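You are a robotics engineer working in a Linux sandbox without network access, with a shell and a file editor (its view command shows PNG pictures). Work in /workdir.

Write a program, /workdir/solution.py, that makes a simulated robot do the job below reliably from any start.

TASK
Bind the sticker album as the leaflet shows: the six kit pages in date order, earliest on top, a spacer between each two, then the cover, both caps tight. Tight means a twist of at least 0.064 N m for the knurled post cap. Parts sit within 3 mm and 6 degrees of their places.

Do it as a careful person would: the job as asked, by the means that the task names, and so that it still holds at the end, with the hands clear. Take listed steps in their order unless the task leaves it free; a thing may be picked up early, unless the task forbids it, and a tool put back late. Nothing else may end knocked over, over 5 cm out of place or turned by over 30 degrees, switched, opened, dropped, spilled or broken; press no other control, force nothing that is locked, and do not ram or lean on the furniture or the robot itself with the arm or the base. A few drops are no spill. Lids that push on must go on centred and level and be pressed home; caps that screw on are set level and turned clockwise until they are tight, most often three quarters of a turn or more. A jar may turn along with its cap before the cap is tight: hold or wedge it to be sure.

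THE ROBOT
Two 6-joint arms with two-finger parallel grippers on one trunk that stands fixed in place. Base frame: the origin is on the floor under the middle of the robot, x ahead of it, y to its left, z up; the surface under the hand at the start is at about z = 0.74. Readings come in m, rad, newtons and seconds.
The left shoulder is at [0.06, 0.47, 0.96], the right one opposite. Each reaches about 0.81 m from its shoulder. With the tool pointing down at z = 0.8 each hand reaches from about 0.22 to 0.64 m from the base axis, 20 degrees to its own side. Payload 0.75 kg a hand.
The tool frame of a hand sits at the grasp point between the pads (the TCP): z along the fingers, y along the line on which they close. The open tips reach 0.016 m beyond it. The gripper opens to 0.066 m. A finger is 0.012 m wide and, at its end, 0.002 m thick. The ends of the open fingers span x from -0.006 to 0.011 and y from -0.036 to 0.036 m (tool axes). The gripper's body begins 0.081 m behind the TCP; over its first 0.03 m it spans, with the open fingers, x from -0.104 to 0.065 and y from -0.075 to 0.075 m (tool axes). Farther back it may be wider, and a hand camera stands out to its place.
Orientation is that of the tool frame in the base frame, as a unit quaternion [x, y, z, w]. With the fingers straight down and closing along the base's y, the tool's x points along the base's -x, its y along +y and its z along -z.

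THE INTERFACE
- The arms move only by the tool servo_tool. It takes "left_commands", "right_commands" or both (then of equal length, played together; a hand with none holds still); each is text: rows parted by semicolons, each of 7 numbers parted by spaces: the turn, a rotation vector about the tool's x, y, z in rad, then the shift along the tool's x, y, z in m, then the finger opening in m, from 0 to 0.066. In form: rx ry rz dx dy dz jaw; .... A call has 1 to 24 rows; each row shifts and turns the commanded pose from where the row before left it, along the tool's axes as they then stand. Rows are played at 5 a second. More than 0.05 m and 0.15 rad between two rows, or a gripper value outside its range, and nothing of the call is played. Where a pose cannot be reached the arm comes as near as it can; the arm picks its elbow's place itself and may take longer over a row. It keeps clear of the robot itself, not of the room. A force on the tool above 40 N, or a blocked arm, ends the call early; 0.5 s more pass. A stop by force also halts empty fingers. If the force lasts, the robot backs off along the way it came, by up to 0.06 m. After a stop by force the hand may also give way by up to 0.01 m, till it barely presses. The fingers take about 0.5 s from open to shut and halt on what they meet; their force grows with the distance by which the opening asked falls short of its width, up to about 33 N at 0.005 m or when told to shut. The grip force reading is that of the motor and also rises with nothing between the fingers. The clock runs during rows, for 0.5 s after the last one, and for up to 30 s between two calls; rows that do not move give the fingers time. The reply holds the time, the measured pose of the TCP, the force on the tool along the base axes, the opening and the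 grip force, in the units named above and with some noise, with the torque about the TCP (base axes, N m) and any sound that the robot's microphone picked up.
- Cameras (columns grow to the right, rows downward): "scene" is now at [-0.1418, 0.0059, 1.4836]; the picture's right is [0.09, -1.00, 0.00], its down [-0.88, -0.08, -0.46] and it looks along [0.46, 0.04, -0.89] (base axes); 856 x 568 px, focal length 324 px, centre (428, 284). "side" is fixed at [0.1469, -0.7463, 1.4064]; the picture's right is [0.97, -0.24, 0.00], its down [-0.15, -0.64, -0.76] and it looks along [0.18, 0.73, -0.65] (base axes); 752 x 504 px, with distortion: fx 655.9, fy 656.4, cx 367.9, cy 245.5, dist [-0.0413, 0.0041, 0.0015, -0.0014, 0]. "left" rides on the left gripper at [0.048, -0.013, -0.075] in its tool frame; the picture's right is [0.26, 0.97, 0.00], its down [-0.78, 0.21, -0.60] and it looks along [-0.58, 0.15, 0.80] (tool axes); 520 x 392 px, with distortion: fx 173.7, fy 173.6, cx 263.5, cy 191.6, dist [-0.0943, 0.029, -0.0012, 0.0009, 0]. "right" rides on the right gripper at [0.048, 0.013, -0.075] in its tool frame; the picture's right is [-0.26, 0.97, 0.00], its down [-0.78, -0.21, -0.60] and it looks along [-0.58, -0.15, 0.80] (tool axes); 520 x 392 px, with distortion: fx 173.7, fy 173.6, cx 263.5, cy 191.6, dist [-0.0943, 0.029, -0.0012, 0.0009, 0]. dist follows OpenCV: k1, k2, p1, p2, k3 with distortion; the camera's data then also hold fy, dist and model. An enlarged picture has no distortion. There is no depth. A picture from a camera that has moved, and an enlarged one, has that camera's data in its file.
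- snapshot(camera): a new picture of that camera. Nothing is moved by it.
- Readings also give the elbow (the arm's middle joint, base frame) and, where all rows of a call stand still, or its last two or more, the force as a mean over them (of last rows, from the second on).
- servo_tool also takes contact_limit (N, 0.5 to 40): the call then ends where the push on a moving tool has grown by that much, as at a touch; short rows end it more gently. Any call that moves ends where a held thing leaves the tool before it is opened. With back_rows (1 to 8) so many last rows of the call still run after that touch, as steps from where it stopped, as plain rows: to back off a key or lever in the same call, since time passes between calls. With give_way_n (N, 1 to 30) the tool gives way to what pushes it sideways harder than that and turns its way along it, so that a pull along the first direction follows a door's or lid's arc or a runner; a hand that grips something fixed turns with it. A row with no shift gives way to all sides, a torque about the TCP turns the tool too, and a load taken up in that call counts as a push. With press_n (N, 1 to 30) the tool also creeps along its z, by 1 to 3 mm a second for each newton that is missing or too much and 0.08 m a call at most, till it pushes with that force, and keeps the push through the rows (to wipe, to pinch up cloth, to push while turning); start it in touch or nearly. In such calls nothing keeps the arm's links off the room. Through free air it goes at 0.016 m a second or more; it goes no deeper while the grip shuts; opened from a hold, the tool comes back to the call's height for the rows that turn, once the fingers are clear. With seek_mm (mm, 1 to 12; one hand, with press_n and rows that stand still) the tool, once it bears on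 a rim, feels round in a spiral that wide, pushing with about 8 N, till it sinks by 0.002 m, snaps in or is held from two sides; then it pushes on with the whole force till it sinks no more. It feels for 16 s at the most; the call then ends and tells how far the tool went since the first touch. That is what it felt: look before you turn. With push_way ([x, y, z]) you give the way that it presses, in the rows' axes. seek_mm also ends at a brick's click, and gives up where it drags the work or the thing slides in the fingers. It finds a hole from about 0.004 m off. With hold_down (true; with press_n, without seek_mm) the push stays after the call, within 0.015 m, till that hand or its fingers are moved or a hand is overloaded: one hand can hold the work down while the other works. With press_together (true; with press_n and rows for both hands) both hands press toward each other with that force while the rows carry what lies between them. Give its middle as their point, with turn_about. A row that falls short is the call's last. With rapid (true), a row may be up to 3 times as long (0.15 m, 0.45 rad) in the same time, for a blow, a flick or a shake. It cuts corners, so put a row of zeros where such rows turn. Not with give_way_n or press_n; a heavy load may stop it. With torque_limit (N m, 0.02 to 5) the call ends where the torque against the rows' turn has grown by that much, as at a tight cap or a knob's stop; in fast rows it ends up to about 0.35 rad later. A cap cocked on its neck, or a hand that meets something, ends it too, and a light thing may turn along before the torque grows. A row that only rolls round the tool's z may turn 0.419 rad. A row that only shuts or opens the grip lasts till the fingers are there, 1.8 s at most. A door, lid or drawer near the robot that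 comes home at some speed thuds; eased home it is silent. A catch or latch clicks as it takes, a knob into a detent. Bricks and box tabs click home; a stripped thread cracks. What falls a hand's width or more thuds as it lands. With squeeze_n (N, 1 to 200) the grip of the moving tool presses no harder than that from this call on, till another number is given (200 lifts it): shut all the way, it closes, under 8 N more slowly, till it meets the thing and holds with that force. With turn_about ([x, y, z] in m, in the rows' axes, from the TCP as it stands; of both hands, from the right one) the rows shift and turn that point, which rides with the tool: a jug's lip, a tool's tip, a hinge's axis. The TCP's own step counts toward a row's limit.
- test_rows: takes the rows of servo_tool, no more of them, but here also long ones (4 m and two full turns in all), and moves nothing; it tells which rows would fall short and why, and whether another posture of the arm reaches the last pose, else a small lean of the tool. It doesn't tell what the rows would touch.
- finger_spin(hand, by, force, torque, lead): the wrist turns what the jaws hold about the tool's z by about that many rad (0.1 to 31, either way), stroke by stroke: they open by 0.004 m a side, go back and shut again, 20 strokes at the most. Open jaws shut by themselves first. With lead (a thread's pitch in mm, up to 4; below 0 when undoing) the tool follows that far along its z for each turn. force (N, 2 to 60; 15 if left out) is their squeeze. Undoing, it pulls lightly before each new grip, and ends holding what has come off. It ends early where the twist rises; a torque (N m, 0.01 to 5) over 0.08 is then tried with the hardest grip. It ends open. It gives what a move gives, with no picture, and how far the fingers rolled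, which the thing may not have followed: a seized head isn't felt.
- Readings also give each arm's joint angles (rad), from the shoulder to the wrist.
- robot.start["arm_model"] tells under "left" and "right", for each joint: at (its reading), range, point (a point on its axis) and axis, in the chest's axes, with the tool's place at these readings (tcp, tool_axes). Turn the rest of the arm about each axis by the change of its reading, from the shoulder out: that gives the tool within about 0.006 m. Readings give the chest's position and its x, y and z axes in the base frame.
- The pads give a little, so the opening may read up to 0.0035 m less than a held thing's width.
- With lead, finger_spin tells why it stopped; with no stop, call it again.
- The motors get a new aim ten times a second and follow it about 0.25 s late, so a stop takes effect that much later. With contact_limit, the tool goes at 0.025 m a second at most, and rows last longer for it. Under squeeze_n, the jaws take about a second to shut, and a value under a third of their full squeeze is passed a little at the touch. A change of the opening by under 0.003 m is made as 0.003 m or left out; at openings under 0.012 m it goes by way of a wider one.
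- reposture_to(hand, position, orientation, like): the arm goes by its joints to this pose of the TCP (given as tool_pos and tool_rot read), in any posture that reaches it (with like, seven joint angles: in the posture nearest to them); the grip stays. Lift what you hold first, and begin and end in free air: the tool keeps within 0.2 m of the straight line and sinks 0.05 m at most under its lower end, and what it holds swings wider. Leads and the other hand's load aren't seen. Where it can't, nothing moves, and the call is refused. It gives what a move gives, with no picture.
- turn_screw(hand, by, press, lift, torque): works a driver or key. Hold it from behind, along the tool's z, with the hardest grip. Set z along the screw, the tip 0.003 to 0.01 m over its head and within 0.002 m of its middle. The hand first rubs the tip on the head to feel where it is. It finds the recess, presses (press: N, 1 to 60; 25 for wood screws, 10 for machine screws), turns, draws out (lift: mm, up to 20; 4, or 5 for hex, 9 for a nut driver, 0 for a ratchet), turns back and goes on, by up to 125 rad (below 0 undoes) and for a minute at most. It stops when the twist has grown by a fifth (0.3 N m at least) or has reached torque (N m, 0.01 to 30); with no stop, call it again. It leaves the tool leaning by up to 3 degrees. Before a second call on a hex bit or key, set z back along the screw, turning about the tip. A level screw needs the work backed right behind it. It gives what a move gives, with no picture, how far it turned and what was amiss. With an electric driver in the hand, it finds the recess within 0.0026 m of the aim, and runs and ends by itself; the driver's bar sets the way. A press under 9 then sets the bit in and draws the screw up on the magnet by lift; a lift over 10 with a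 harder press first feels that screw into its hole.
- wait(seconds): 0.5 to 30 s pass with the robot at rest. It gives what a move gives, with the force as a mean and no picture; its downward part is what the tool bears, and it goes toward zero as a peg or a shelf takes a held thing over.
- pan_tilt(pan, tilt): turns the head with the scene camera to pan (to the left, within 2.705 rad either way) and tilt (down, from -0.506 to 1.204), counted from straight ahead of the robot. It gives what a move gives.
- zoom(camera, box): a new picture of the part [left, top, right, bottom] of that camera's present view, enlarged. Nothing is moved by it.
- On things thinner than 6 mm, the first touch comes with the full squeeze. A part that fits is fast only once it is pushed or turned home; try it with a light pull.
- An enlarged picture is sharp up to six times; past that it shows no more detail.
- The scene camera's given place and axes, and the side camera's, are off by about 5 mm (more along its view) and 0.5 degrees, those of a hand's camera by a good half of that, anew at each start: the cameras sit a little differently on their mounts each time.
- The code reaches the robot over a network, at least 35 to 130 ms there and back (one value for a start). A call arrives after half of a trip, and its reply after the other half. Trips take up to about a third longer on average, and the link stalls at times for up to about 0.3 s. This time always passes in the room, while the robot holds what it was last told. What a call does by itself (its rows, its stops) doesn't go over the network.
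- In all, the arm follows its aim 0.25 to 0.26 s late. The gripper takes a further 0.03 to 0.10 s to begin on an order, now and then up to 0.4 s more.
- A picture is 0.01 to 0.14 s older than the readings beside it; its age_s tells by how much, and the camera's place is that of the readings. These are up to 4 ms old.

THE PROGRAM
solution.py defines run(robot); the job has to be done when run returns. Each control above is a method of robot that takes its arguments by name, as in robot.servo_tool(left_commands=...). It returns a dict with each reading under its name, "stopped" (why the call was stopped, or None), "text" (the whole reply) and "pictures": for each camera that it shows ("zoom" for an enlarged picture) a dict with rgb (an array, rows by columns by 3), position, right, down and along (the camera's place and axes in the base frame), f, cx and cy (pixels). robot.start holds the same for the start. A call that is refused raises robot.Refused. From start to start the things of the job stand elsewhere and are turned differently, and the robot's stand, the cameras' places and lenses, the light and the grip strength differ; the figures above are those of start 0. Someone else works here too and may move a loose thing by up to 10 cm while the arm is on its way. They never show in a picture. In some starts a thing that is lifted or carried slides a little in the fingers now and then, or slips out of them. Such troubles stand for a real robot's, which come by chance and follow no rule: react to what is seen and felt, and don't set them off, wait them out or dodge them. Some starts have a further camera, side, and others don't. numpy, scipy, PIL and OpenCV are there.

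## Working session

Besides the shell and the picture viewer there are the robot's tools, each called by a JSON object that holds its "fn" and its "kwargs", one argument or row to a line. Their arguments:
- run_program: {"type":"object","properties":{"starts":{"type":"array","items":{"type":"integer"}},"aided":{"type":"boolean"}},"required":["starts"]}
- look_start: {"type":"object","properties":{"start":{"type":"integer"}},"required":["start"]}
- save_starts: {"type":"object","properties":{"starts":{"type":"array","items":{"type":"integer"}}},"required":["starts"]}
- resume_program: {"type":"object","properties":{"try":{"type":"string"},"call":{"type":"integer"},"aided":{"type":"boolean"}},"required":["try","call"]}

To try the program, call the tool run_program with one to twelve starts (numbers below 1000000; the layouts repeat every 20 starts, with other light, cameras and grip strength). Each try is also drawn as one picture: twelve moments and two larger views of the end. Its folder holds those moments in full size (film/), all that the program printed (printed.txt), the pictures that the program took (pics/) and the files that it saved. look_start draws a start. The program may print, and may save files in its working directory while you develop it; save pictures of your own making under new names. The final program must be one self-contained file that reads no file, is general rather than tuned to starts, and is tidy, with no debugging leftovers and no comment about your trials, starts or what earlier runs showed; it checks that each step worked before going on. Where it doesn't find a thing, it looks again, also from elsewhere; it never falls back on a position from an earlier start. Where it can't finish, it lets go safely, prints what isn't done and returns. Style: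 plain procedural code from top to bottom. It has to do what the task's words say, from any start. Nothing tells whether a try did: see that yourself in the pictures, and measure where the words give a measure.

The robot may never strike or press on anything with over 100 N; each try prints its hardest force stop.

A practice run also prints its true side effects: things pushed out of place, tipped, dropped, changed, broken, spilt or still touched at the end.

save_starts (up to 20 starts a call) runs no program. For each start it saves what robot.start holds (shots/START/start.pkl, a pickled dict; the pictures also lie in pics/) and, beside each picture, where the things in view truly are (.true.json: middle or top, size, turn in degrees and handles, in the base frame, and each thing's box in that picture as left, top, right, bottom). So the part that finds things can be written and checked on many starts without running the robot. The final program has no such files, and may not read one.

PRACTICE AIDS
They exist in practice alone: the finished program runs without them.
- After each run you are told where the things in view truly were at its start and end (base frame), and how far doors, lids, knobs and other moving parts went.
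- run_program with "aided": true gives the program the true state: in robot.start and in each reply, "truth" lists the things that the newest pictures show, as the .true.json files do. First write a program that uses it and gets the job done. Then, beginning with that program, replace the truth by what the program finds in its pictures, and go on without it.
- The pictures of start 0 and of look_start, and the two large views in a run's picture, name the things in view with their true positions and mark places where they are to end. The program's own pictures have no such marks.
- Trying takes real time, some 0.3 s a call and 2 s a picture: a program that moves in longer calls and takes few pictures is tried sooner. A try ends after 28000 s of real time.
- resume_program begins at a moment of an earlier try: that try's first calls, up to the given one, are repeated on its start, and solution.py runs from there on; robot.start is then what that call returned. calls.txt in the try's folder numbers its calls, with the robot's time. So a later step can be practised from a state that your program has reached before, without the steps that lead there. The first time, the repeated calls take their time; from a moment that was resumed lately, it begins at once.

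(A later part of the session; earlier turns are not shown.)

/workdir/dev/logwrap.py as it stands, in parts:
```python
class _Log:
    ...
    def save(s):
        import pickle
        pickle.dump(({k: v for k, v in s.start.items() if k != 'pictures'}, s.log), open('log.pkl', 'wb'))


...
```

```bash
cd /workdir; cat dev/h_caps.py dev/main.py dev/logwrap.py dev/build.sh
```

```text
# ---------------------------------------------------------------- the caps

CAP_OPENING = 0.030
CAP_SEAT, THREAD_LEAD, THREAD_TURNS = 32 * MM, 0.8 * MM, 4
SHORT_STROKE = 30 * DEG
PRESS = 4.5                      # N, down on a cap while it is turned
TIGHT = 0.064                    # N m


def plan_strokes(job, cap):
    """Choose how a hand swings round a cap's axis: the arm, its grip, the heading at which a stroke ends, its greatest angle."""
    yaws = np.arange(95, -96, -5) * DEG
    options = []
    for arm in job["arms"]:
        for pitch in np.arange(0, 49, 4) * DEG:
            poses = np.array([flat(*cap[:3, 3], yaw) @ cap_grip(pitch) for yaw in yaws])
            cost = strain(job, arm, poses, True)
            for first in range(len(yaws)):
                for last in range(first + 6, min(first + 31, len(yaws))):
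                    worst = cost[first:last + 1].max()
                    options.append((30 / (last - first) + worst / 3 + pitch, arm, pitch, first, last, worst))
    cost, arm, pitch, first, last, worst = min(options, key=lambda option: option[0])
    if cost == np.inf:
        raise Unfinished("no hand can turn the cap")
    print("STROKES", arm["name"], "pitch %.0f from %.0f to %.0f worst %.1f" % (pitch / DEG, yaws[first] / DEG, yaws[last] / DEG, worst))
    return {"arm": arm, "cap": cap, "grip": cap_grip(pitch), "end": yaws[last], "longest": yaws[first] - yaws[last],
            "drift": np.zeros(3)}


def cap_height(job, arm, cap):
    """How high the underside of the cap on a post stands above the board, seen with the hand's camera, or None."""
    for _ in range(2):
        look(job, arm)
        camera = camera_of(arm)
        T = flat(*cap[:3, 3], np.arctan2(*(cap[:3, 3] - camera[:3, 3])[1::-1]))
        U, share = fit_near(close_views(job, arm, "cap", T), camera, "cap", T, (0.001, 0.0012, 0.004, DEG, DEG, 0.1 * DEG))
        print("  cap %.2f" % share, (gap(U, at_height(T, MAT_Z)) / UNITS).round(2))
        if share > 0.5 and np.linalg.norm(gap(U, T)[:2]) < 0.004:
            return U[2, 3] - MAT_Z
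    return None


def axis_at(work, angle):
    """The cap's frame as the hand has to meet it, so far before the end of a stroke."""
    return flat(*work["cap"][:3, 3] + work["drift"] * (1 - angle / work["longest"]), work["end"] + angle)


def arc(work, grip, first, last):
    """Joint angles that swing the hand round the cap's axis from one angle to another."""
    path = [work["arm"]["q"]]
    for angle in np.linspace(first, last, int(abs(last - first) / (7.5 * DEG)) + 2):
        path.append(joints_at(work["arm"], axis_at(work, angle) @ grip, path[-1]))
    return path[1:]


def report(what, arm, T):
    print("  " + what, (gap(tips_of(arm), T) / UNITS).round(1), arm["force"], arm["torque"], "%.1f" % (arm["width"] / MM))


def swing_open(job, work, first, last):
    """Open the hand, swing it round the cap, and learn the joints' lag from where it ends."""
    arm = work["arm"]
    arm["jaw"] = CAP_OPENING
    path = arc(work, work["grip"], first, last)
    if not follow(job, arm, path[1:], grip_first=True):
        arm["lag"] = arm["lag"] + 0.3 * np.clip(arm["q"] - path[-1], -0.02, 0.02) * (1 + np.outer([-1, 1], arm["way"])) / 2
    report("open", arm, axis_at(work, last) @ work["grip"])


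def stroke(job, work, angle):
    """Grip the cap and turn it clockwise. Gives the twist that is felt at the end, with the wrist's friction in it.

    The hand presses toward the album's middle all the while, which keeps the album down between its stops.
    Where the cap holds the hand off its path, the next stroke gives way by as much.
    """
    arm = work["arm"]
    arm["jaw"] = 0.0
    send(job, arm, [arm["aim"]], squeeze_n=200)
    if abs(arm["width"] - 2 * CAP_RADIUS + 0.001) > 0.003:
        raise Setback("the fingers missed the cap")
    report("shut", arm, axis_at(work, angle) @ work["grip"])
    held = inv(axis_at(work, angle)) @ tips_of(arm)
    held[1, 3] = 0
    path = arc(work, held, angle, 0)
    toward = apply(job["back"], (-0.018, 0.005, 0)) - work["cap"][:3, 3] - (0, 0, CAP_HEIGHT / 2)
    push = PRESS * toward / -toward[2]
    follow(job, arm, path, push)
    twist, miss = arm["torque"][2], gap(tips_of(arm), axis_at(work, 0) @ held)
    report("turned", arm, axis_at(work, 0) @ held)
    follow(job, arm, path[-1:], 0.4 * push)
    if angle > 2 * SHORT_STROKE:
        work["drift"][:2] = np.clip(work["drift"][:2] + 0.5 * miss[:2], -0.003, 0.003)
    for each in job["arms"]:
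        each["doubt"][[12, 13, 17], [12, 13, 17]] += np.array([0.4 * MM, 0.4 * MM, 0.1 * DEG]) ** 2
    return twist


def screw_down(job, seat):
    """Turn the cap that sits on a post until it is tight.

    Even the hardest grip slips on the cap long before its thread strips, so it is turned till the twist has grown
    and stays; near the thread's end the strokes are short, since the fingers creep off a cap on which they slip.
    """
    work = plan_strokes(job, raised(seat, THREAD_TURNS * THREAD_LEAD))
    arm, longest = work["arm"], work["longest"]
    start = axis_at(work, longest) @ work["grip"]
    go_over(job, arm, start, CAP_OPENING)
    for clearance in (0.012, 0.0):
        sure_look(job, arm)
        settle(job, arm, raised(start, clearance))
    look(job, arm)
    swing_open(job, work, longest, 0)
    look(job, arm)
    turned, twists, grown = 0.0, [], np.zeros(2)
    while turned < 2 * np.pi * THREAD_TURNS + SHORT_STROKE or grown.mean() < TIGHT:
        if turned > 2 * np.pi * (THREAD_TURNS + 1):
            raise Unfinished("a cap does not get tight")
        angle = np.clip(2 * np.pi * THREAD_TURNS - 0.5 * SHORT_STROKE - turned, SHORT_STROKE, longest)
        swing_open(job, work, 0, angle)
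        if len(twists) % 2:
            look(job, arm)
        twists.append(stroke(job, work, angle))
        turned += angle
        grown = np.array(twists[-2:]) - np.median(twists[:9])
        print("stroke %.2f turns" % (turned / 2 / np.pi), grown, work["drift"] / MM)
        work["cap"] = raised(seat, THREAD_LEAD * max(THREAD_TURNS - turned / 2 / np.pi, 0))
    swing_open(job, work, 0, SHORT_STROKE)
    height = cap_height(job, arm, seat)
    rise(job, arm)
    if height and abs(height - CAP_SEAT) > 0.0018:
        raise Unfinished("a cap has not gone down to its seat")


# ---------------------------------------------------------------- the job

def steps(job):
    """(part, place) in order: the pages from the latest to the earliest, a spacer between each two, cover and caps."""
    levels = []
    for number, name in enumerate(sorted(PAGES, key=lambda name: PAGES[name][0], reverse=True)):
        levels += [(name, 3 + 4 * number), ("spacer", 4 + 4 * number)]
    levels[-1] = ("cover", 3 + 4 * len(PAGES))
    return ([(name, raised(job["back"], level * MM)) for name, level in levels]
            + [("cap", job["back"] @ flat(0, y, CAP_SEAT)) for y in (HOLE_Y, -HOLE_Y)])


def in_place(job, arm, name, goal):
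    """See that a part which the arm has let go on the posts is there, and push it down if it hangs."""
    if kind_of(name) == "cap":
        return cap_height(job, arm, raised(goal, THREAD_TURNS * THREAD_LEAD)) is not None
    if not seated(job, name, goal):
        press_down(job, name, goal)
        return seated(job, name, goal)
    return True


def bind(job, wanted, goal):
    """Bring one part to its place on the posts, starting afresh from a look at the board after any other trip."""
    for arm in job["arms"]:
        arm["misses"] = 0
    for _ in range(10):
        names = [name for name in job["parts"] if name.split()[0] == wanted]
        try:
            arm = names and carry(job, names, goal)
            if arm and in_place(job, arm, wanted, goal):
                job["bound"][wanted if wanted in (*PAGES, "cover") else "%s bound %d" % (wanted, len(job["bound"]))] = goal
                return
        except (Setback, job["robot"].Refused) as trouble:
            print("Trying again:", trouble)
            clear_hands(job)
        survey(job)
    raise Unfinished("the %s could not be put on the posts" % wanted)


def tighten(job):
    """Screw both caps down. The album hides the mat from the hands' cameras here, so they steer by the cover's label too."""
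    job["marks"].append(moved_edges(job["bound"]["cover"], EDGES["cover"]))
    for _, seat in steps(job)[-2:]:
        screw_down(job, seat)


def clear_hands(job):
    for arm in job["arms"]:
        if arm["held"] or not arm["parked"]:
            let_go(job, arm)
        park(job, arm)


def run(robot):
    np.set_printoptions(suppress=True, precision=2, linewidth=200)
    start = robot.start
    job = {"robot": robot, "arms": [make_arm(start, name) for name in ("left", "right")], "bound": {}, "parts": {}, "risers": [],
           "wide": {name: view_of(start["pictures"][name]) for name in ("left", "right")}}
    try:
        for arm in job["arms"]:
            park(job, arm)
            find_fingertips(job, arm)
        survey(job, find_board(job))
        for name, goal in steps(job):
            bind(job, name, goal)
        tighten(job)
        print("Done: the album is bound.")
    except (Unfinished, Setback, robot.Refused) as trouble:
        print("Not done:", trouble)
    clear_hands(job)


class _Log:
    def __init__(s, robot):
        s.r = robot; s.start = robot.start; s.Refused = robot.Refused; s.log = []; s.n = 0; s.t = 0
    def __getattr__(s, name):
        f = getattr(s.r, name)
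        def g(**kw):
            s.n += 1
            r = f(**kw)
            s.t = r.get('time', s.t)
            s.truth = r.get('truth')
            import time
            s.log.append((s.n, name, kw, {'real': time.time(), **{k: v for k, v in r.items() if k != 'pictures'}}))
            return r
        return g
    def save(s):
        import pickle
        pickle.dump(({k: v for k, v in s.start.items() if k != 'pictures'}, s.log), open('log.pkl', 'wb'))


_run, _print = run, print


def run(robot):
    global print
    import traceback, time
    t0 = time.time()
    w = _Log(robot)
    out = open('debug.txt', 'w')
    def print(*a, **k):
        if a and not str(a[0]).startswith('    '):
            out.write('%4d ' % w.n if not str(a[0]).startswith(('PLAN', 'STROKES')) else '%4d [%.0f s, real %.0f] ' % (w.n, w.t, time.time() - t0))
        _print(*a, **k, file=out, flush=True)
        if a and str(a[0]).startswith(('Not', 'Done', 'left', 'right', '!')) and 'tips' not in a:
            _print(w.n, *a, **k)
    try:
        _run(w)
    except Exception:
        _print(traceback.format_exc()[-700:])
    finally:
        out.write('END sim %.0f real %.0f' % (w.t, time.time() - t0))
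        out.close()
        w.save()
#!/bin/bash
# usage: build.sh main_file [nolog]
cd /workdir
cat dev/a_geom.py dev/b_vis.py dev/c_arm.py dev/d_look.py $(ls dev/[e-h]_*.py 2>/dev/null) $1 > solution.py
[ -z "$2" ] && cat dev/logwrap.py >> solution.py
python3 -m py_compile solution.py && wc -l solution.py
```

```bash
cd /workdir; cat dev/b_vis.py
```

```text
# ---------------------------------------------------------------- what the parts look like
# An edge is a row of: middle (3), half its length (3), the way across it (3), its sort.
# Brightness falls along the way across a white or wooden edge; a grid line is a bright ridge.

WHITE_EDGE, WOOD_EDGE, GRID_LINE, ANY_EDGE = range(4)


def box_edges(box, z, sort, corner=0.0, piece=11.0):
    x0, x1, y0, y1 = box
    rows = []
    for axis, low, high, sides in ((0, x0, x1, (y0, y1)), (1, y0, y1, (x0, x1))):
        ends = np.linspace(low + corner, high - corner, max(1, round((high - low) / piece)) + 1)
        for a, b in zip(ends, ends[1:]):
            for side, way in zip(sides, (-1, 1)):
                row = np.zeros(10)
                row[[axis, 1 - axis, 2, 3 + axis]] = np.array([(a + b) / 2, side, z, 0.45 * (b - a)]) * MM
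                row[7 - axis], row[9] = way, sort
                rows.append(row)
    return np.array(rows)


def ring_edges(y, z, radius, sort, angles):
    return np.array([np.r_[np.array([radius * c, y + radius * s, z, -0.7 * s, 0.7 * c, 0]) * MM, -c, -s, 0, sort]
                     for c, s in zip(np.cos(np.radians(angles)), np.sin(np.radians(angles)))])


def hole_edges(z, sort, angles=range(0, 360, 45)):
    return np.vstack([ring_edges(y / MM, z, 2.97, sort, angles) for y in (-HOLE_Y, HOLE_Y)])


def shaded_spacer_edges():
    """A spacer in the hand's shadow, seen from its -x side: top, near lower edge, and the holes' far lower rims."""
    lower = box_edges((-10, 10, -28, 28), 0, ANY_EDGE, 0.5, 8.0)
    return np.vstack([box_edges((-10, 10, -28, 28), 3, ANY_EDGE, 0.5, 8.0), lower[lower[:, 6] < 0],
                      hole_edges(3, ANY_EDGE, range(0, 360, 30)), hole_edges(0, ANY_EDGE, (-25, 0, 25))])


def cap_edges():
    """A cap seen from its -x side: the upper rim and the near part of the lower rim."""
    return np.vstack([ring_edges(0, 12, 7.95, ANY_EDGE, range(0, 360, 15)), ring_edges(0, 0, 7.95, ANY_EDGE, range(120, 241, 10))])


def grid_edges():
    along_y = [[x, y, 0, 0, 0.0075, 0, 1, 0, 0, GRID_LINE]
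               for x in np.linspace(-0.14, 0.14, 15) for y in np.linspace(-0.33, 0.33, 34)]
    along_x = [[x, y, 0, 0.0075, 0, 0, 0, 1, 0, GRID_LINE]
               for x in np.linspace(-0.13, 0.13, 14) for y in np.linspace(-0.34, 0.34, 35)]
    return np.array(along_y + along_x)


def moved_edges(T, edges):
    R = T[:3, :3].T
    return np.hstack([apply(T, edges[:, :3]), edges[:, 3:6] @ R, edges[:, 6:9] @ R, edges[:, 9:]])


EDGES = {
    "page": np.vstack([box_edges(panel, 4, WHITE_EDGE, 2.0) for panel in PANELS]),
    "cover": box_edges(COVER_LABEL, 3, WHITE_EDGE, 3.0, 5.0),
    "spacer": np.vstack([box_edges((-10, 10, -28, 28), 3, WHITE_EDGE, 0.5, 6.0), hole_edges(3, WHITE_EDGE)]),
    "shaded spacer": shaded_spacer_edges(),
    "cap": cap_edges(),
    "board": np.vstack([grid_edges()] + [moved_edges(flat(*JIG_ON_MAT, 0), box_edges(stop, 2.5, WOOD_EDGE, 0.5, 12.0))
                                         for stop in STOPS]),
}
OUTLINE = {"page": (-167, 11, -28, 28, 4), "cover": (-155, 11, -29, 29, 3), "spacer": (-10, 10, -28, 28, 3),
           "back": (-169, 11, -29, 29, 3), "cap": (-8, 8, -8, 8, 14)}


def kind_of(name):
    return "page" if name in PAGES else name.split()[0]


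def inside(box, x, y, margin=0.0):
    return (x > box[0] - margin) & (x < box[1] + margin) & (y > box[2] - margin) & (y < box[3] + margin)


def paint(name, x, y):
    """Colour of a part's top at places x, y (mm, its own frame); NaN where the part isn't."""
    kind = kind_of(name)
    colour = np.full(x.shape + (3,), np.nan, np.float32)
    if kind == "page":
        tab = PAGES[name][2] / MM
        colour[inside((-154, 11, -28, 28), x, y) | inside((-167, -153, tab - 4.5, tab + 4.5), x, y)] = PAGES[name][1]
        for panel in PANELS:
            colour[inside(panel, x, y)] = WHITE
    elif kind == "cover":
        colour[inside(OUTLINE[kind], x, y)] = BLACK
        colour[inside(COVER_LABEL, x, y)] = WHITE
        for cx, cy, outer, inner in FLOWERS:
            radius = np.hypot(x - cx, y - cy)
            colour[(radius < outer) & (radius > inner)] = YELLOW
    elif kind == "spacer":
        colour[inside(OUTLINE[kind], x, y)] = WHITE
        colour[np.hypot(x, abs(y) - HOLE_Y / MM) < 3] = BLACK
    elif kind == "back":
        colour[inside(OUTLINE[kind], x, y)] = BLACK
        for stop in STOPS:
            colour[inside(stop, x, y)] = WOOD
    return colour


# ---------------------------------------------------------------- pictures

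def view_of(picture):
    axes = np.array([picture["right"], picture["down"], picture["along"]], float).T
    u, _, vt = np.linalg.svd(axes)
    return {"rgb": picture["rgb"].astype(np.float32), "read": pose(picture["position"], u @ vt),
            "f": np.array([picture["f"], picture.get("fy", picture["f"])]),
            "c": np.array([picture["cx"], picture["cy"]]) - 0.5, "dist": picture.get("dist")}


def project(view, points):
    """Pixels of points given in the camera's frame; far outside the picture if behind it."""
    depth = np.maximum(points[..., 2], 1e-4)
    x, y = np.clip(points[..., 0] / depth, -9, 9), np.clip(points[..., 1] / depth, -9, 9)
    if view["dist"] is not None:
        k1, k2, p1, p2, k3 = view["dist"]
        r = x * x + y * y
        g = 1 + r * (k1 + r * (k2 + r * k3))
        x, y = x * g + 2 * p1 * x * y + p2 * (r + 2 * x * x), y * g + p1 * (r + 2 * y * y) + 2 * p2 * x * y
    return np.stack([x, y], -1) * view["f"] + view["c"]


def in_picture(view, pixels, margin=1):
    height, width = view["rgb"].shape[:2]
    return inside((margin, width - 1 - margin, margin, height - 1 - margin), pixels[..., 0], pixels[..., 1])


def sample(image, pixels):
    table = np.clip(pixels, -1e4, 1e4).astype(np.float32).reshape(len(pixels), -1, 2)
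    values = cv2.remap(image, table, None, cv2.INTER_LINEAR)
    return values.reshape(pixels.shape[:-1] + image.shape[2:])


def hidden(points, eye, blockers):
    """Which points the eye can't see because the top of one of the (kind, pose) blockers is in the way."""
    result = np.zeros(len(points), bool)
    for kind, T in blockers:
        local, origin = apply(inv(T), points) / MM, apply(inv(T), eye) / MM
        for z in (0, OUTLINE[kind][4]):
            share = (z - origin[2]) / np.minimum(local[:, 2] - origin[2], -1e-6)
            hit = origin + (local - origin) * share[:, None]
            result |= (local[:, 2] < OUTLINE[kind][4] - 1) & (share > 0) & inside(OUTLINE[kind], hit[:, 0], hit[:, 1], 2.0)
    return result


def measure_edges(view, edges, reach):
    """Look for each edge (camera frame) within reach of where it is expected.

    Gives which edges were in view, which were found, their pixels, their normals and a sigma.
    """
    middle, half, across, sort = edges[:, :3], edges[:, 3:6], edges[:, 6:9], edges[:, 9]
    centre = project(view, middle)
    along = (project(view, middle + half) - project(view, middle - half)) / 2
    normal = along[:, ::-1] * [1, -1] / np.maximum(np.linalg.norm(along, axis=1), 1e-9)[:, None]
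    scale = ((project(view, middle + across * MM) - centre) * normal).sum(1)
    normal, scale = normal * np.sign(scale)[:, None], abs(scale)
    grid = sort == GRID_LINE
    span = np.maximum(reach / MM * scale, 2.0)
    step = np.maximum(np.maximum(span / 13, 0.5), grid * 0.25 * scale)
    shown = in_picture(view, centre + along, 3) & in_picture(view, centre - along, 3) & (scale > np.where(grid, 0.45, 0.2))
    found, pixels = shown.copy(), centre.copy()
    if shown.any():
        ticks = np.arange(-20, 21)
        offsets = step[shown, None] * ticks
        patch = sample(view["rgb"], centre[shown, None, None] + normal[shown, None, None] * offsets[..., None, None]
                       + along[shown, None, None] * np.linspace(-1, 1, 12)[:, None])
        level = np.choose(sort[shown, None, None].astype(int), [patch.min(3), patch[..., 0], patch.mean(3), 0]).mean(2) + 8
        change = np.linalg.norm(gaussian_filter1d(patch.mean(2), 1.4, axis=1, order=1, mode="nearest"), axis=2)
        fall = -gaussian_filter1d((level / 255) ** 1.8, 1.4, axis=1, order=1, mode="nearest")
        ridge = gaussian_filter1d(np.log(level), 1.2, axis=1) - gaussian_filter1d(np.log(level), 3.5, axis=1)
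        matlike = ((patch[..., 2] > patch[..., 0] + 6) & (patch[..., 2] < 2.6 * patch[..., 0] + 10)).mean(2) > 0.9
        ridge[cv2.erode(matlike.astype(np.uint8), np.ones((1, 13))) == 0] = -1
        response = np.choose(sort[shown, None].astype(int), [fall, fall, ridge, change])
        peak = np.where(abs(offsets) <= span[shown, None], response, -1e9).argmax(1).clip(5, 35)
        rows = np.arange(len(peak))
        a, b, c = (response[rows, peak + k] for k in (-1, 0, 1))
        pixels[shown] += normal[shown] * (step[shown] * (peak - 20 + 0.5 * (a - c) / np.minimum(a - 2 * b + c, -1e-9)))[:, None]
        before, after = level[rows, peak - 4], level[rows, peak + 4]
        falls = (before > 1.25 * after) & (before - after > 18)
        stands_out = (b > 0.004) & (np.minimum(a, c) > -1) & (abs(np.log(before / after)) < 0.12)
        clear = np.choose(sort[shown].astype(int), [falls, falls, stands_out, b > 2.0])
        found[shown] = clear & (b >= a) & (b >= c)
        shown[shown] = found[shown] | np.where(grid[shown], matlike[:, 14:27].all(1), (level.max(1) > 45) | (sort[shown] == ANY_EDGE))
    sigma = np.where(grid, np.hypot(0.35, 0.35 * scale), np.hypot(0.2, 0.1 * scale))
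    return shown, found, pixels, normal, sigma, scale


def fit_edges(views, edges, T, spread, reaches, prior=None):
    """Refine T, the pose of a set of edges in the camera's frame.

    The pose is varied along its own axes, about its own origin; spread is the sigma of the prior
    pose in these six, or their covariance. Gives the pose, its covariance, and which edges were in view and which fitted.
    """
    prior = T if prior is None else prior
    stiffness = np.linalg.inv(spread) if np.ndim(spread) == 2 else np.diag(1 / np.asarray(spread) ** 2)
    for reach in reaches:
        seen = [measure_edges(view, moved_edges(T, edges), reach) for view in views]
        for narrowing in (1.0, 0.6, 0.35, 0.2, 0.2):
            H, g = stiffness.copy(), np.zeros(6)
            off = inv(T) @ prior
            g += stiffness @ np.r_[off[:3, 3], rotvec(off)]
            fitted = np.zeros(len(edges), bool)
            for view, (_, found, pixels, normal, sigma, scale) in zip(views, seen):
                points = edges[found, :3]
                base = project(view, apply(T, points))
                miss = ((pixels[found] - base) * normal[found]).sum(1)
                shifts = [np.broadcast_to(e, points.shape) for e in np.eye(3)] + [np.cross(e, points) for e in np.eye(3)]
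                J = np.stack([((project(view, apply(T, points + 1e-5 * s)) - base) * normal[found]).sum(1) / 1e-5
                              for s in shifts], 1)
                width = np.maximum(2 * sigma[found], narrowing * 0.5 * reach / MM * scale[found])
                weight = 1 / (1 + (miss / width) ** 2) ** 2 / sigma[found] ** 2
                H += J.T @ (J * weight[:, None])
                g += J.T @ (weight * miss)
                fitted[np.flatnonzero(found)[abs(miss) < 2.5 * sigma[found]]] = True
            step = np.linalg.solve(H, g)
            T = T @ pose(step[:3], step[3:])
    return T, np.linalg.inv(H), np.any([s[0] for s in seen], 0), fitted


def colour_features(rgb):
    """Whiteness, red against green and yellow against blue."""
    r, g, b = np.moveaxis(rgb, -1, 0)
    return np.stack([rgb.min(-1), r - g, (r + g) / 2 - b], -1)


def search_colours(view, points, colours, T, spread, rounds=14):
    """Rough pose of coloured points in the camera's frame, by a random search that narrows round T."""
    image = cv2.GaussianBlur(view["rgb"], (0, 0), 1.5)
    image = np.dstack([colour_features(image), image.max(2)]).astype(np.float32)
    dark = 0.22 * np.percentile(image[..., 3], 90)
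    wanted = colour_features(colours)
    chance = np.random.default_rng(0)
    mean, cover = np.zeros(6), np.diag(np.asarray(spread) ** 2)
    for number in range(rounds):
        steps = chance.multivariate_normal(mean, cover, 900 if number == 0 else 250)
        moved = points @ np.swapaxes(rot(steps[:, 3:]), 1, 2) + steps[:, None, :3]
        pixels = project(view, apply(T, moved))
        values = sample(image, pixels)
        weight = (in_picture(view, pixels) & (values[..., 3] > dark))[..., None].astype(np.float32)
        count = weight.sum(1, keepdims=True) + 1e-6
        a = (values[..., :3] - (values[..., :3] * weight).sum(1, keepdims=True) / count) * weight
        b = (wanted - (wanted * weight).sum(1, keepdims=True) / count) * weight
        score = (a * b).sum((1, 2)) / np.sqrt((a * a).sum((1, 2)) * (b * b).sum((1, 2)) + 1e-6)
        score -= 0.003 * ((steps / spread) ** 2).sum(1)
        best = steps[np.argsort(-score)[:30]]
        mean, cover = best.mean(0), 1.5 * np.cov(best.T) + 0.1 * cover
    return T @ pose(mean[:3], mean[3:]), score.max()
```

```bash
cd /workdir; sed -n 1,400p runs/022_start18/debug.txt | grep -v "  look" | cut -c1-150 | awk '$1>=55 && $1<=130'
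```

```text
  59 cap score 0.5501859
  59 cap score 0.54646844
  59     cover [ 129.  -132.1    8. ] [-0.   0.  -0.1];  59     spacer 0 [ -54.  -131.9    0. ] [-0.  -0.   0.1];  59     spacer 1 [ -99.8 -209.9    8
  59 [82 s, real 136] PLAN spacer 0 left cost 19.6 x -3 pitch 48 direct yaws -0 -0 d 586
  64   lying spacer 0 0.89 [ 0.   0.2  0.3  0.1 -0.1  0. ]
  64   over [-1.1 -0.5 18.3  0.1  0.   0.2]
  66   sunk [ 0.2 -0.8 -0.  -0.1 -0.3 -0.3] extra 1.2 [-0.6  3.9  4. ]
  67   width 55.4
  70   grip 0.56 [ 0.9 -0.1  0.4  0.1 -0.4 -0.1]
  73   grip 0.89 [-0.3 -0.   0.   0.   0.  -0.2]
  76   grip 0.89 [ 0.2  0.  -0.  -0.   0.   0. ]
  77   lined False [-0.6 -0.3 -1.6 -0.   0.2 -0. ]
  78   lined False [ 1.2  1.8  0.3  0.2  0.2 -0. ]
  79   lined False [ 1.3 -1.9  3.1 -0.4 -0.2 -0.2]
  80   lined False [ 0.4 -1.2  1.   0.1 -0.1  0. ]
  81   lined False [ 3.2 -1.4  4.9 -0.5 -0.5 -0.1]
  82   lined False [-2.1  2.3 -3.   0.1  0.   0. ]
  83   lined False [-1.7  0.7 -0.1  0.  -0.1 -0.1]
  84   lined False [-0.2  0.7  0.   0.3  0.3  0.1]
  86   grip 0.93 [  0.5   0.    2.4  -0.4 -18.2   0.1]
  86   lined True [  0.3   0.7   2.5  -0.1 -18.    0.1]
  90   grip 0.96 [ 0.1 -0.  -0.1 -0.  -0.1 -0. ]
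  93   grip 0.98 [-0.   0.   0.   0.  -0.1  0.1]
  95   sunk [-0.2  1.1 -0.9  0.3  0.1  0.1] extra 0.0 [-1.4  6.8  3.4]
 100 cap score 0.5539034
 100 cap score 0.5501859
 100     cover [ 129.  -132.1    8. ] [-0.   0.  -0.2]; 100     spacer 0 [ -54.8 -130.5    0. ] [-0.  -0.   0.2]; 100     spacer 1 [-99.8 120.    8. ]
 100 [138 s, real 233] PLAN spacer 0 left cost 22.4 x -3 pitch 48 direct yaws 0 -0 d 585
 105   lying spacer 0 0.89 [-0.   0.1 -0.1  0.1 -0.   0. ]
 105   over [-0.2  1.1 14.   0.6  0.3  0.4]
 106   sunk [ 0.2  1.1  0.3  0.  -0.5 -0.3] extra 0.0 [ 1.1 -3.   3.8]
 107   width 55.4
 110   grip 0.89 [ 0.2 -0.1  0.1 -0.2 -0.1 -0.2]
 113   grip 0.84 [-0.1  0.   0.  -0.1 -0.  -0.3]
 116   grip 0.89 [ 0.  -0.  -0.   0.   0.   0.1]
 117   lined False [-1.9  1.1  1.2 -0.1 -0.3  0.1]
 118   lined False [ 1.2 -0.7  1.  -0.3 -0.3  0. ]
 119   lined False [-1.3  1.4  0.5  0.   0.2 -0.1]
 120   lined False [-0.9  1.3 -1.5  0.2 -0.1 -0. ]
 121   lined False [-0.2 -0.2 -0.6  0.   0.2 -0.1]
 123   grip 0.95 [  0.2   0.1   1.7  -0.  -11.7  -0.1]
 123   lined True [ -0.3   0.2   1.2   0.1 -11.5  -0.2]
 126   grip 0.84 [ 0.1 -0.1 -0.   0.  -0.   0.2]
 126 TAP spacer 0 0 0.0045 [  0.3  -0.7  36.    0.1 -11.6  -0.3] [ -0.   -0.5  35.7   0.3 -11.7  -0.1] [-4.2  5.5  2.2]
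 130 SEATED spacer 35 0.88 [ 0.   1.  -0.6  0.6 -0.1  0.6]
 130 [180 s, real 297] PLAN purple right cost 13.9 x -70 pitch 12 (array([-0.04, -0.13,  0.  ]), 0)
```

```bash
cd /workdir; cat dev/an11.py; python3 dev/an11.py 022_start18 left 74 86; sed -n 74,86p runs/022_start18/calls.txt | cut -c1-200
```

```text
import sys,pickle; sys.path.insert(0,'dev')
import replay,util; globals().update(replay.load_code('solution.py'))
np.set_printoptions(linewidth=200,suppress=True,precision=0)
F=replay.Fake(sys.argv[1]); name=sys.argv[2]; lo,hi=(int(sys.argv[3]),int(sys.argv[4])) if len(sys.argv)>3 else (0,9999)
arm=make_arm(F.start,name); aim=arm['aim']; qc=arm['q']
def f(v,p='%4.0f'): return ' '.join(p%x for x in v)
qr0=qc
for n,call,kw,r in F.L:
    if name+'_tool_pos' in r: 
        qr=np.array(r[name+'_joint angles'])[JOINTS]; note_readings(arm,r)
    if call=='reposture_to' and kw['hand']==name: aim=pose(kw['position'],Rotation.from_quat(kw['orientation']).as_matrix()); qc=joints_for(arm,aim,qr)
    if call=='servo_tool' and name+'_commands' in kw:
        rows=[[float(x) for x in row.split()] for row in kw[name+'_commands'].split(';')]
        Q=[qc]
        for row in rows: aim=aim@pose(row[3:6],row[:3]); Q.append(joints_for(arm,aim,Q[-1]))
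        if lo<=n<=hi: print('%3d %2d | dcmd'%(n,len(rows)),f((Q[-1]-qc)*1e3),'| dq',f((qr-qr0)*1e3),'| q-cmd',f((qr-Q[-1])*1e3),'| ik-q',f((arm['q']-qr)*1e3,'%3.0f'),'| p-cmd',f(gap(arm['read'],aim)[:3]*1e3,'%5.1f'), r['stopped'][:30] if r['stopped'] else '')
        qc=Q[-1]; qr0=qr
        if r['stopped']: aim=arm['read']; qc=arm['q']
 74  5 | dcmd    5   30   -4  -27  -16   39 | dq    2   44  -29  -17   -9   30 | q-cmd    0    5   17    5    9    2 | ik-q  -0   0   1  -3   0   3 | p-cmd  -3.6   4.9 -11.4 
 77  5 | dcmd   -1   14   -9    2   -6    1 | dq   -2   17  -11    3   -7    0 | q-cmd   -0    8   15    7    8    1 | ik-q   1  -0   0   0   1   0 | p-cmd  -4.0   4.5 -12.6 
 78  5 | dcmd   -0   -1    0   -1    0    0 | dq   -3   -3    2    0    2   -6 | q-cmd   -3    6   16    8   10   -5 | ik-q  -0  -0  -1   2   1  -3 | p-cmd  -2.4   6.4 -11.5 
 79  5 | dcmd    1    0    0   -2   -0    3 | dq    3    0   -9   -1   -3    4 | q-cmd   -1    6    7    9    7   -4 | ik-q  -0  -0   2   3  -2  -1 | p-cmd  -2.1   3.5  -8.7 
 80  5 | dcmd    0    0    2   -1    1    1 | dq    2    7   -9    3   10   -5 | q-cmd    0   13   -4   13   16  -10 | ik-q  -0  -0   2  -1   0   1 | p-cmd  -2.6   3.6  -9.9 
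 81  5 | dcmd   -0   -2    4   -1   -2    2 | dq   -3   -5    0   -2   -9    1 | q-cmd   -2    9   -8   11    9  -11 | ik-q  -1  -1   4  -0  -1   1 | p-cmd   0.1   3.3  -5.9 
 82  5 | dcmd    1   -0    3   -1    1    1 | dq    1  -13   49  -17  -10   28 | q-cmd   -2   -3   38   -5   -2   16 | ik-q   1  -0   3  -1  -2   1 | p-cmd  -4.3   6.4 -12.6 
 83  5 | dcmd   -0    3   -7    4    3   -6 | dq    2    2  -10    5    5   -8 | q-cmd    0   -4   36   -4    0   13 | ik-q  -0  -2   4  -2  -3   2 | p-cmd  -4.3   5.1 -10.0 
 84  5 | dcmd   -0    3   -7    3    2   -4 | dq   -2   12  -30   19   16  -27 | q-cmd   -1    5   12   12   14  -10 | ik-q  -0   0  -1   0   0   1 | p-cmd  -2.9   5.3  -9.7 
74 108.4 s servo_tool
75 108.5 s snapshot
76 108.6 s zoom
77 110.6 s servo_tool
78 112.2 s servo_tool
79 113.8 s servo_tool
80 115.3 s servo_tool
81 116.9 s servo_tool
82 118.5 s servo_tool
83 120.2 s servo_tool
84 121.7 s servo_tool
85 121.8 s snapshot
86 121.9 s zoom
```

View /workdir/runs/022_start6/film.png

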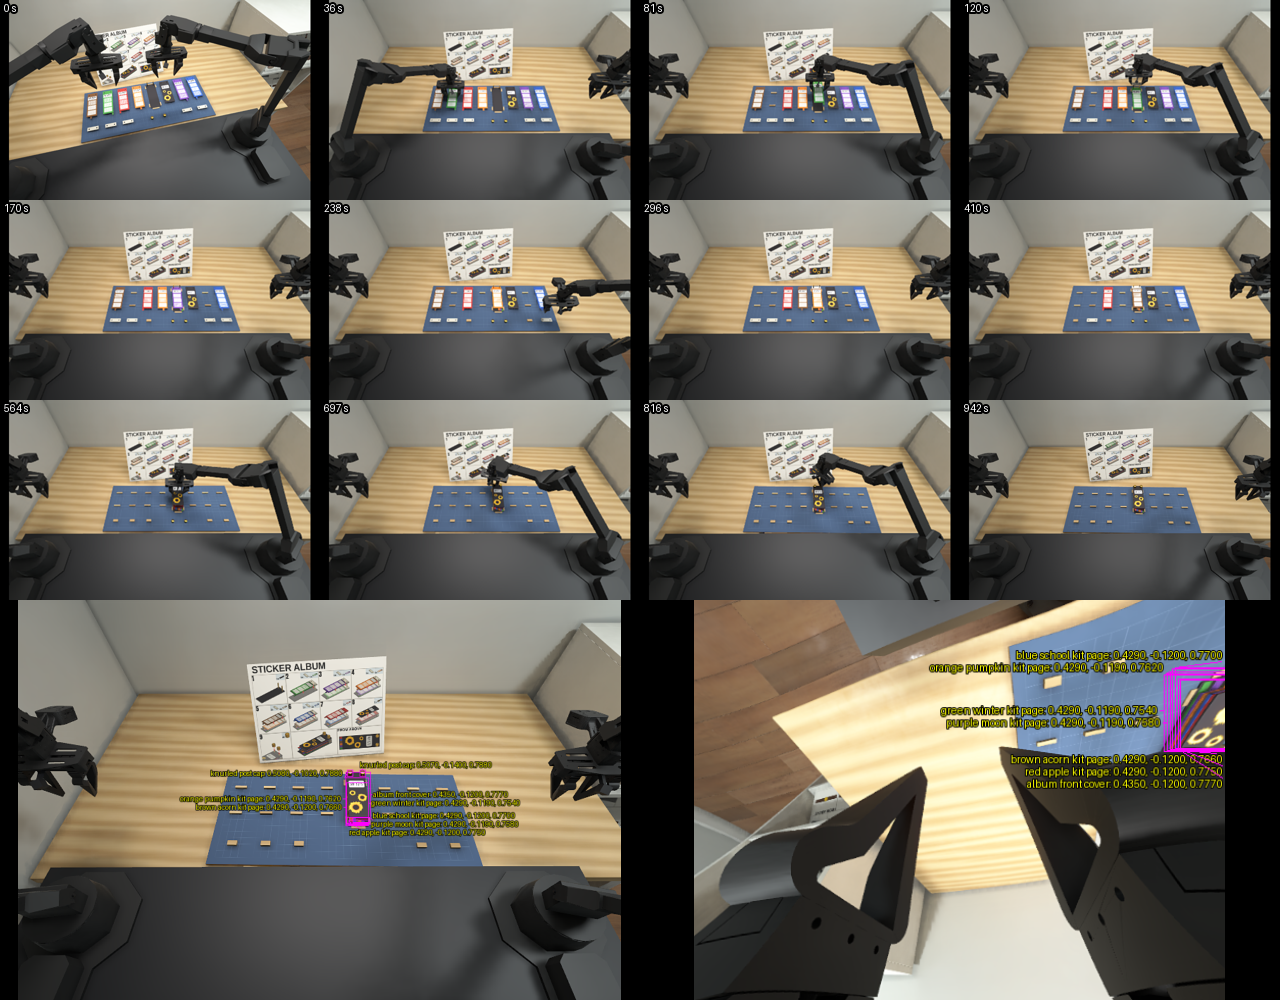

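```bash
cd /workdir; ls runs/022_start6/film runs/022_start6; python3 -c "
from PIL import Image
im=Image.open('runs/022_start6/film.png'); a=im.crop((325,755,390,840)).resize((780,1020),Image.LANCZOS); b=im.crop((1140,650,1230,770)).resize((765,1020),Image.LANCZOS)
o=Image.new('RGB',(1545,1020)); o.paste(a,(0,0)); o.paste(b,(780,0)); o.save('tmp/a.png')"
```

```text
runs/022_start6:
calls.txt
debug.txt
film
film.png
log.pkl
pics
printed.txt
solution.py

runs/022_start6/film:
00_0s.png
01_36s.png
02_81s.png
03_120s.png
04_170s.png
05_238s.png
06_296s.png
07_410s.png
08_564s.png
09_697s.png
10_816s.png
11_942s.png
```

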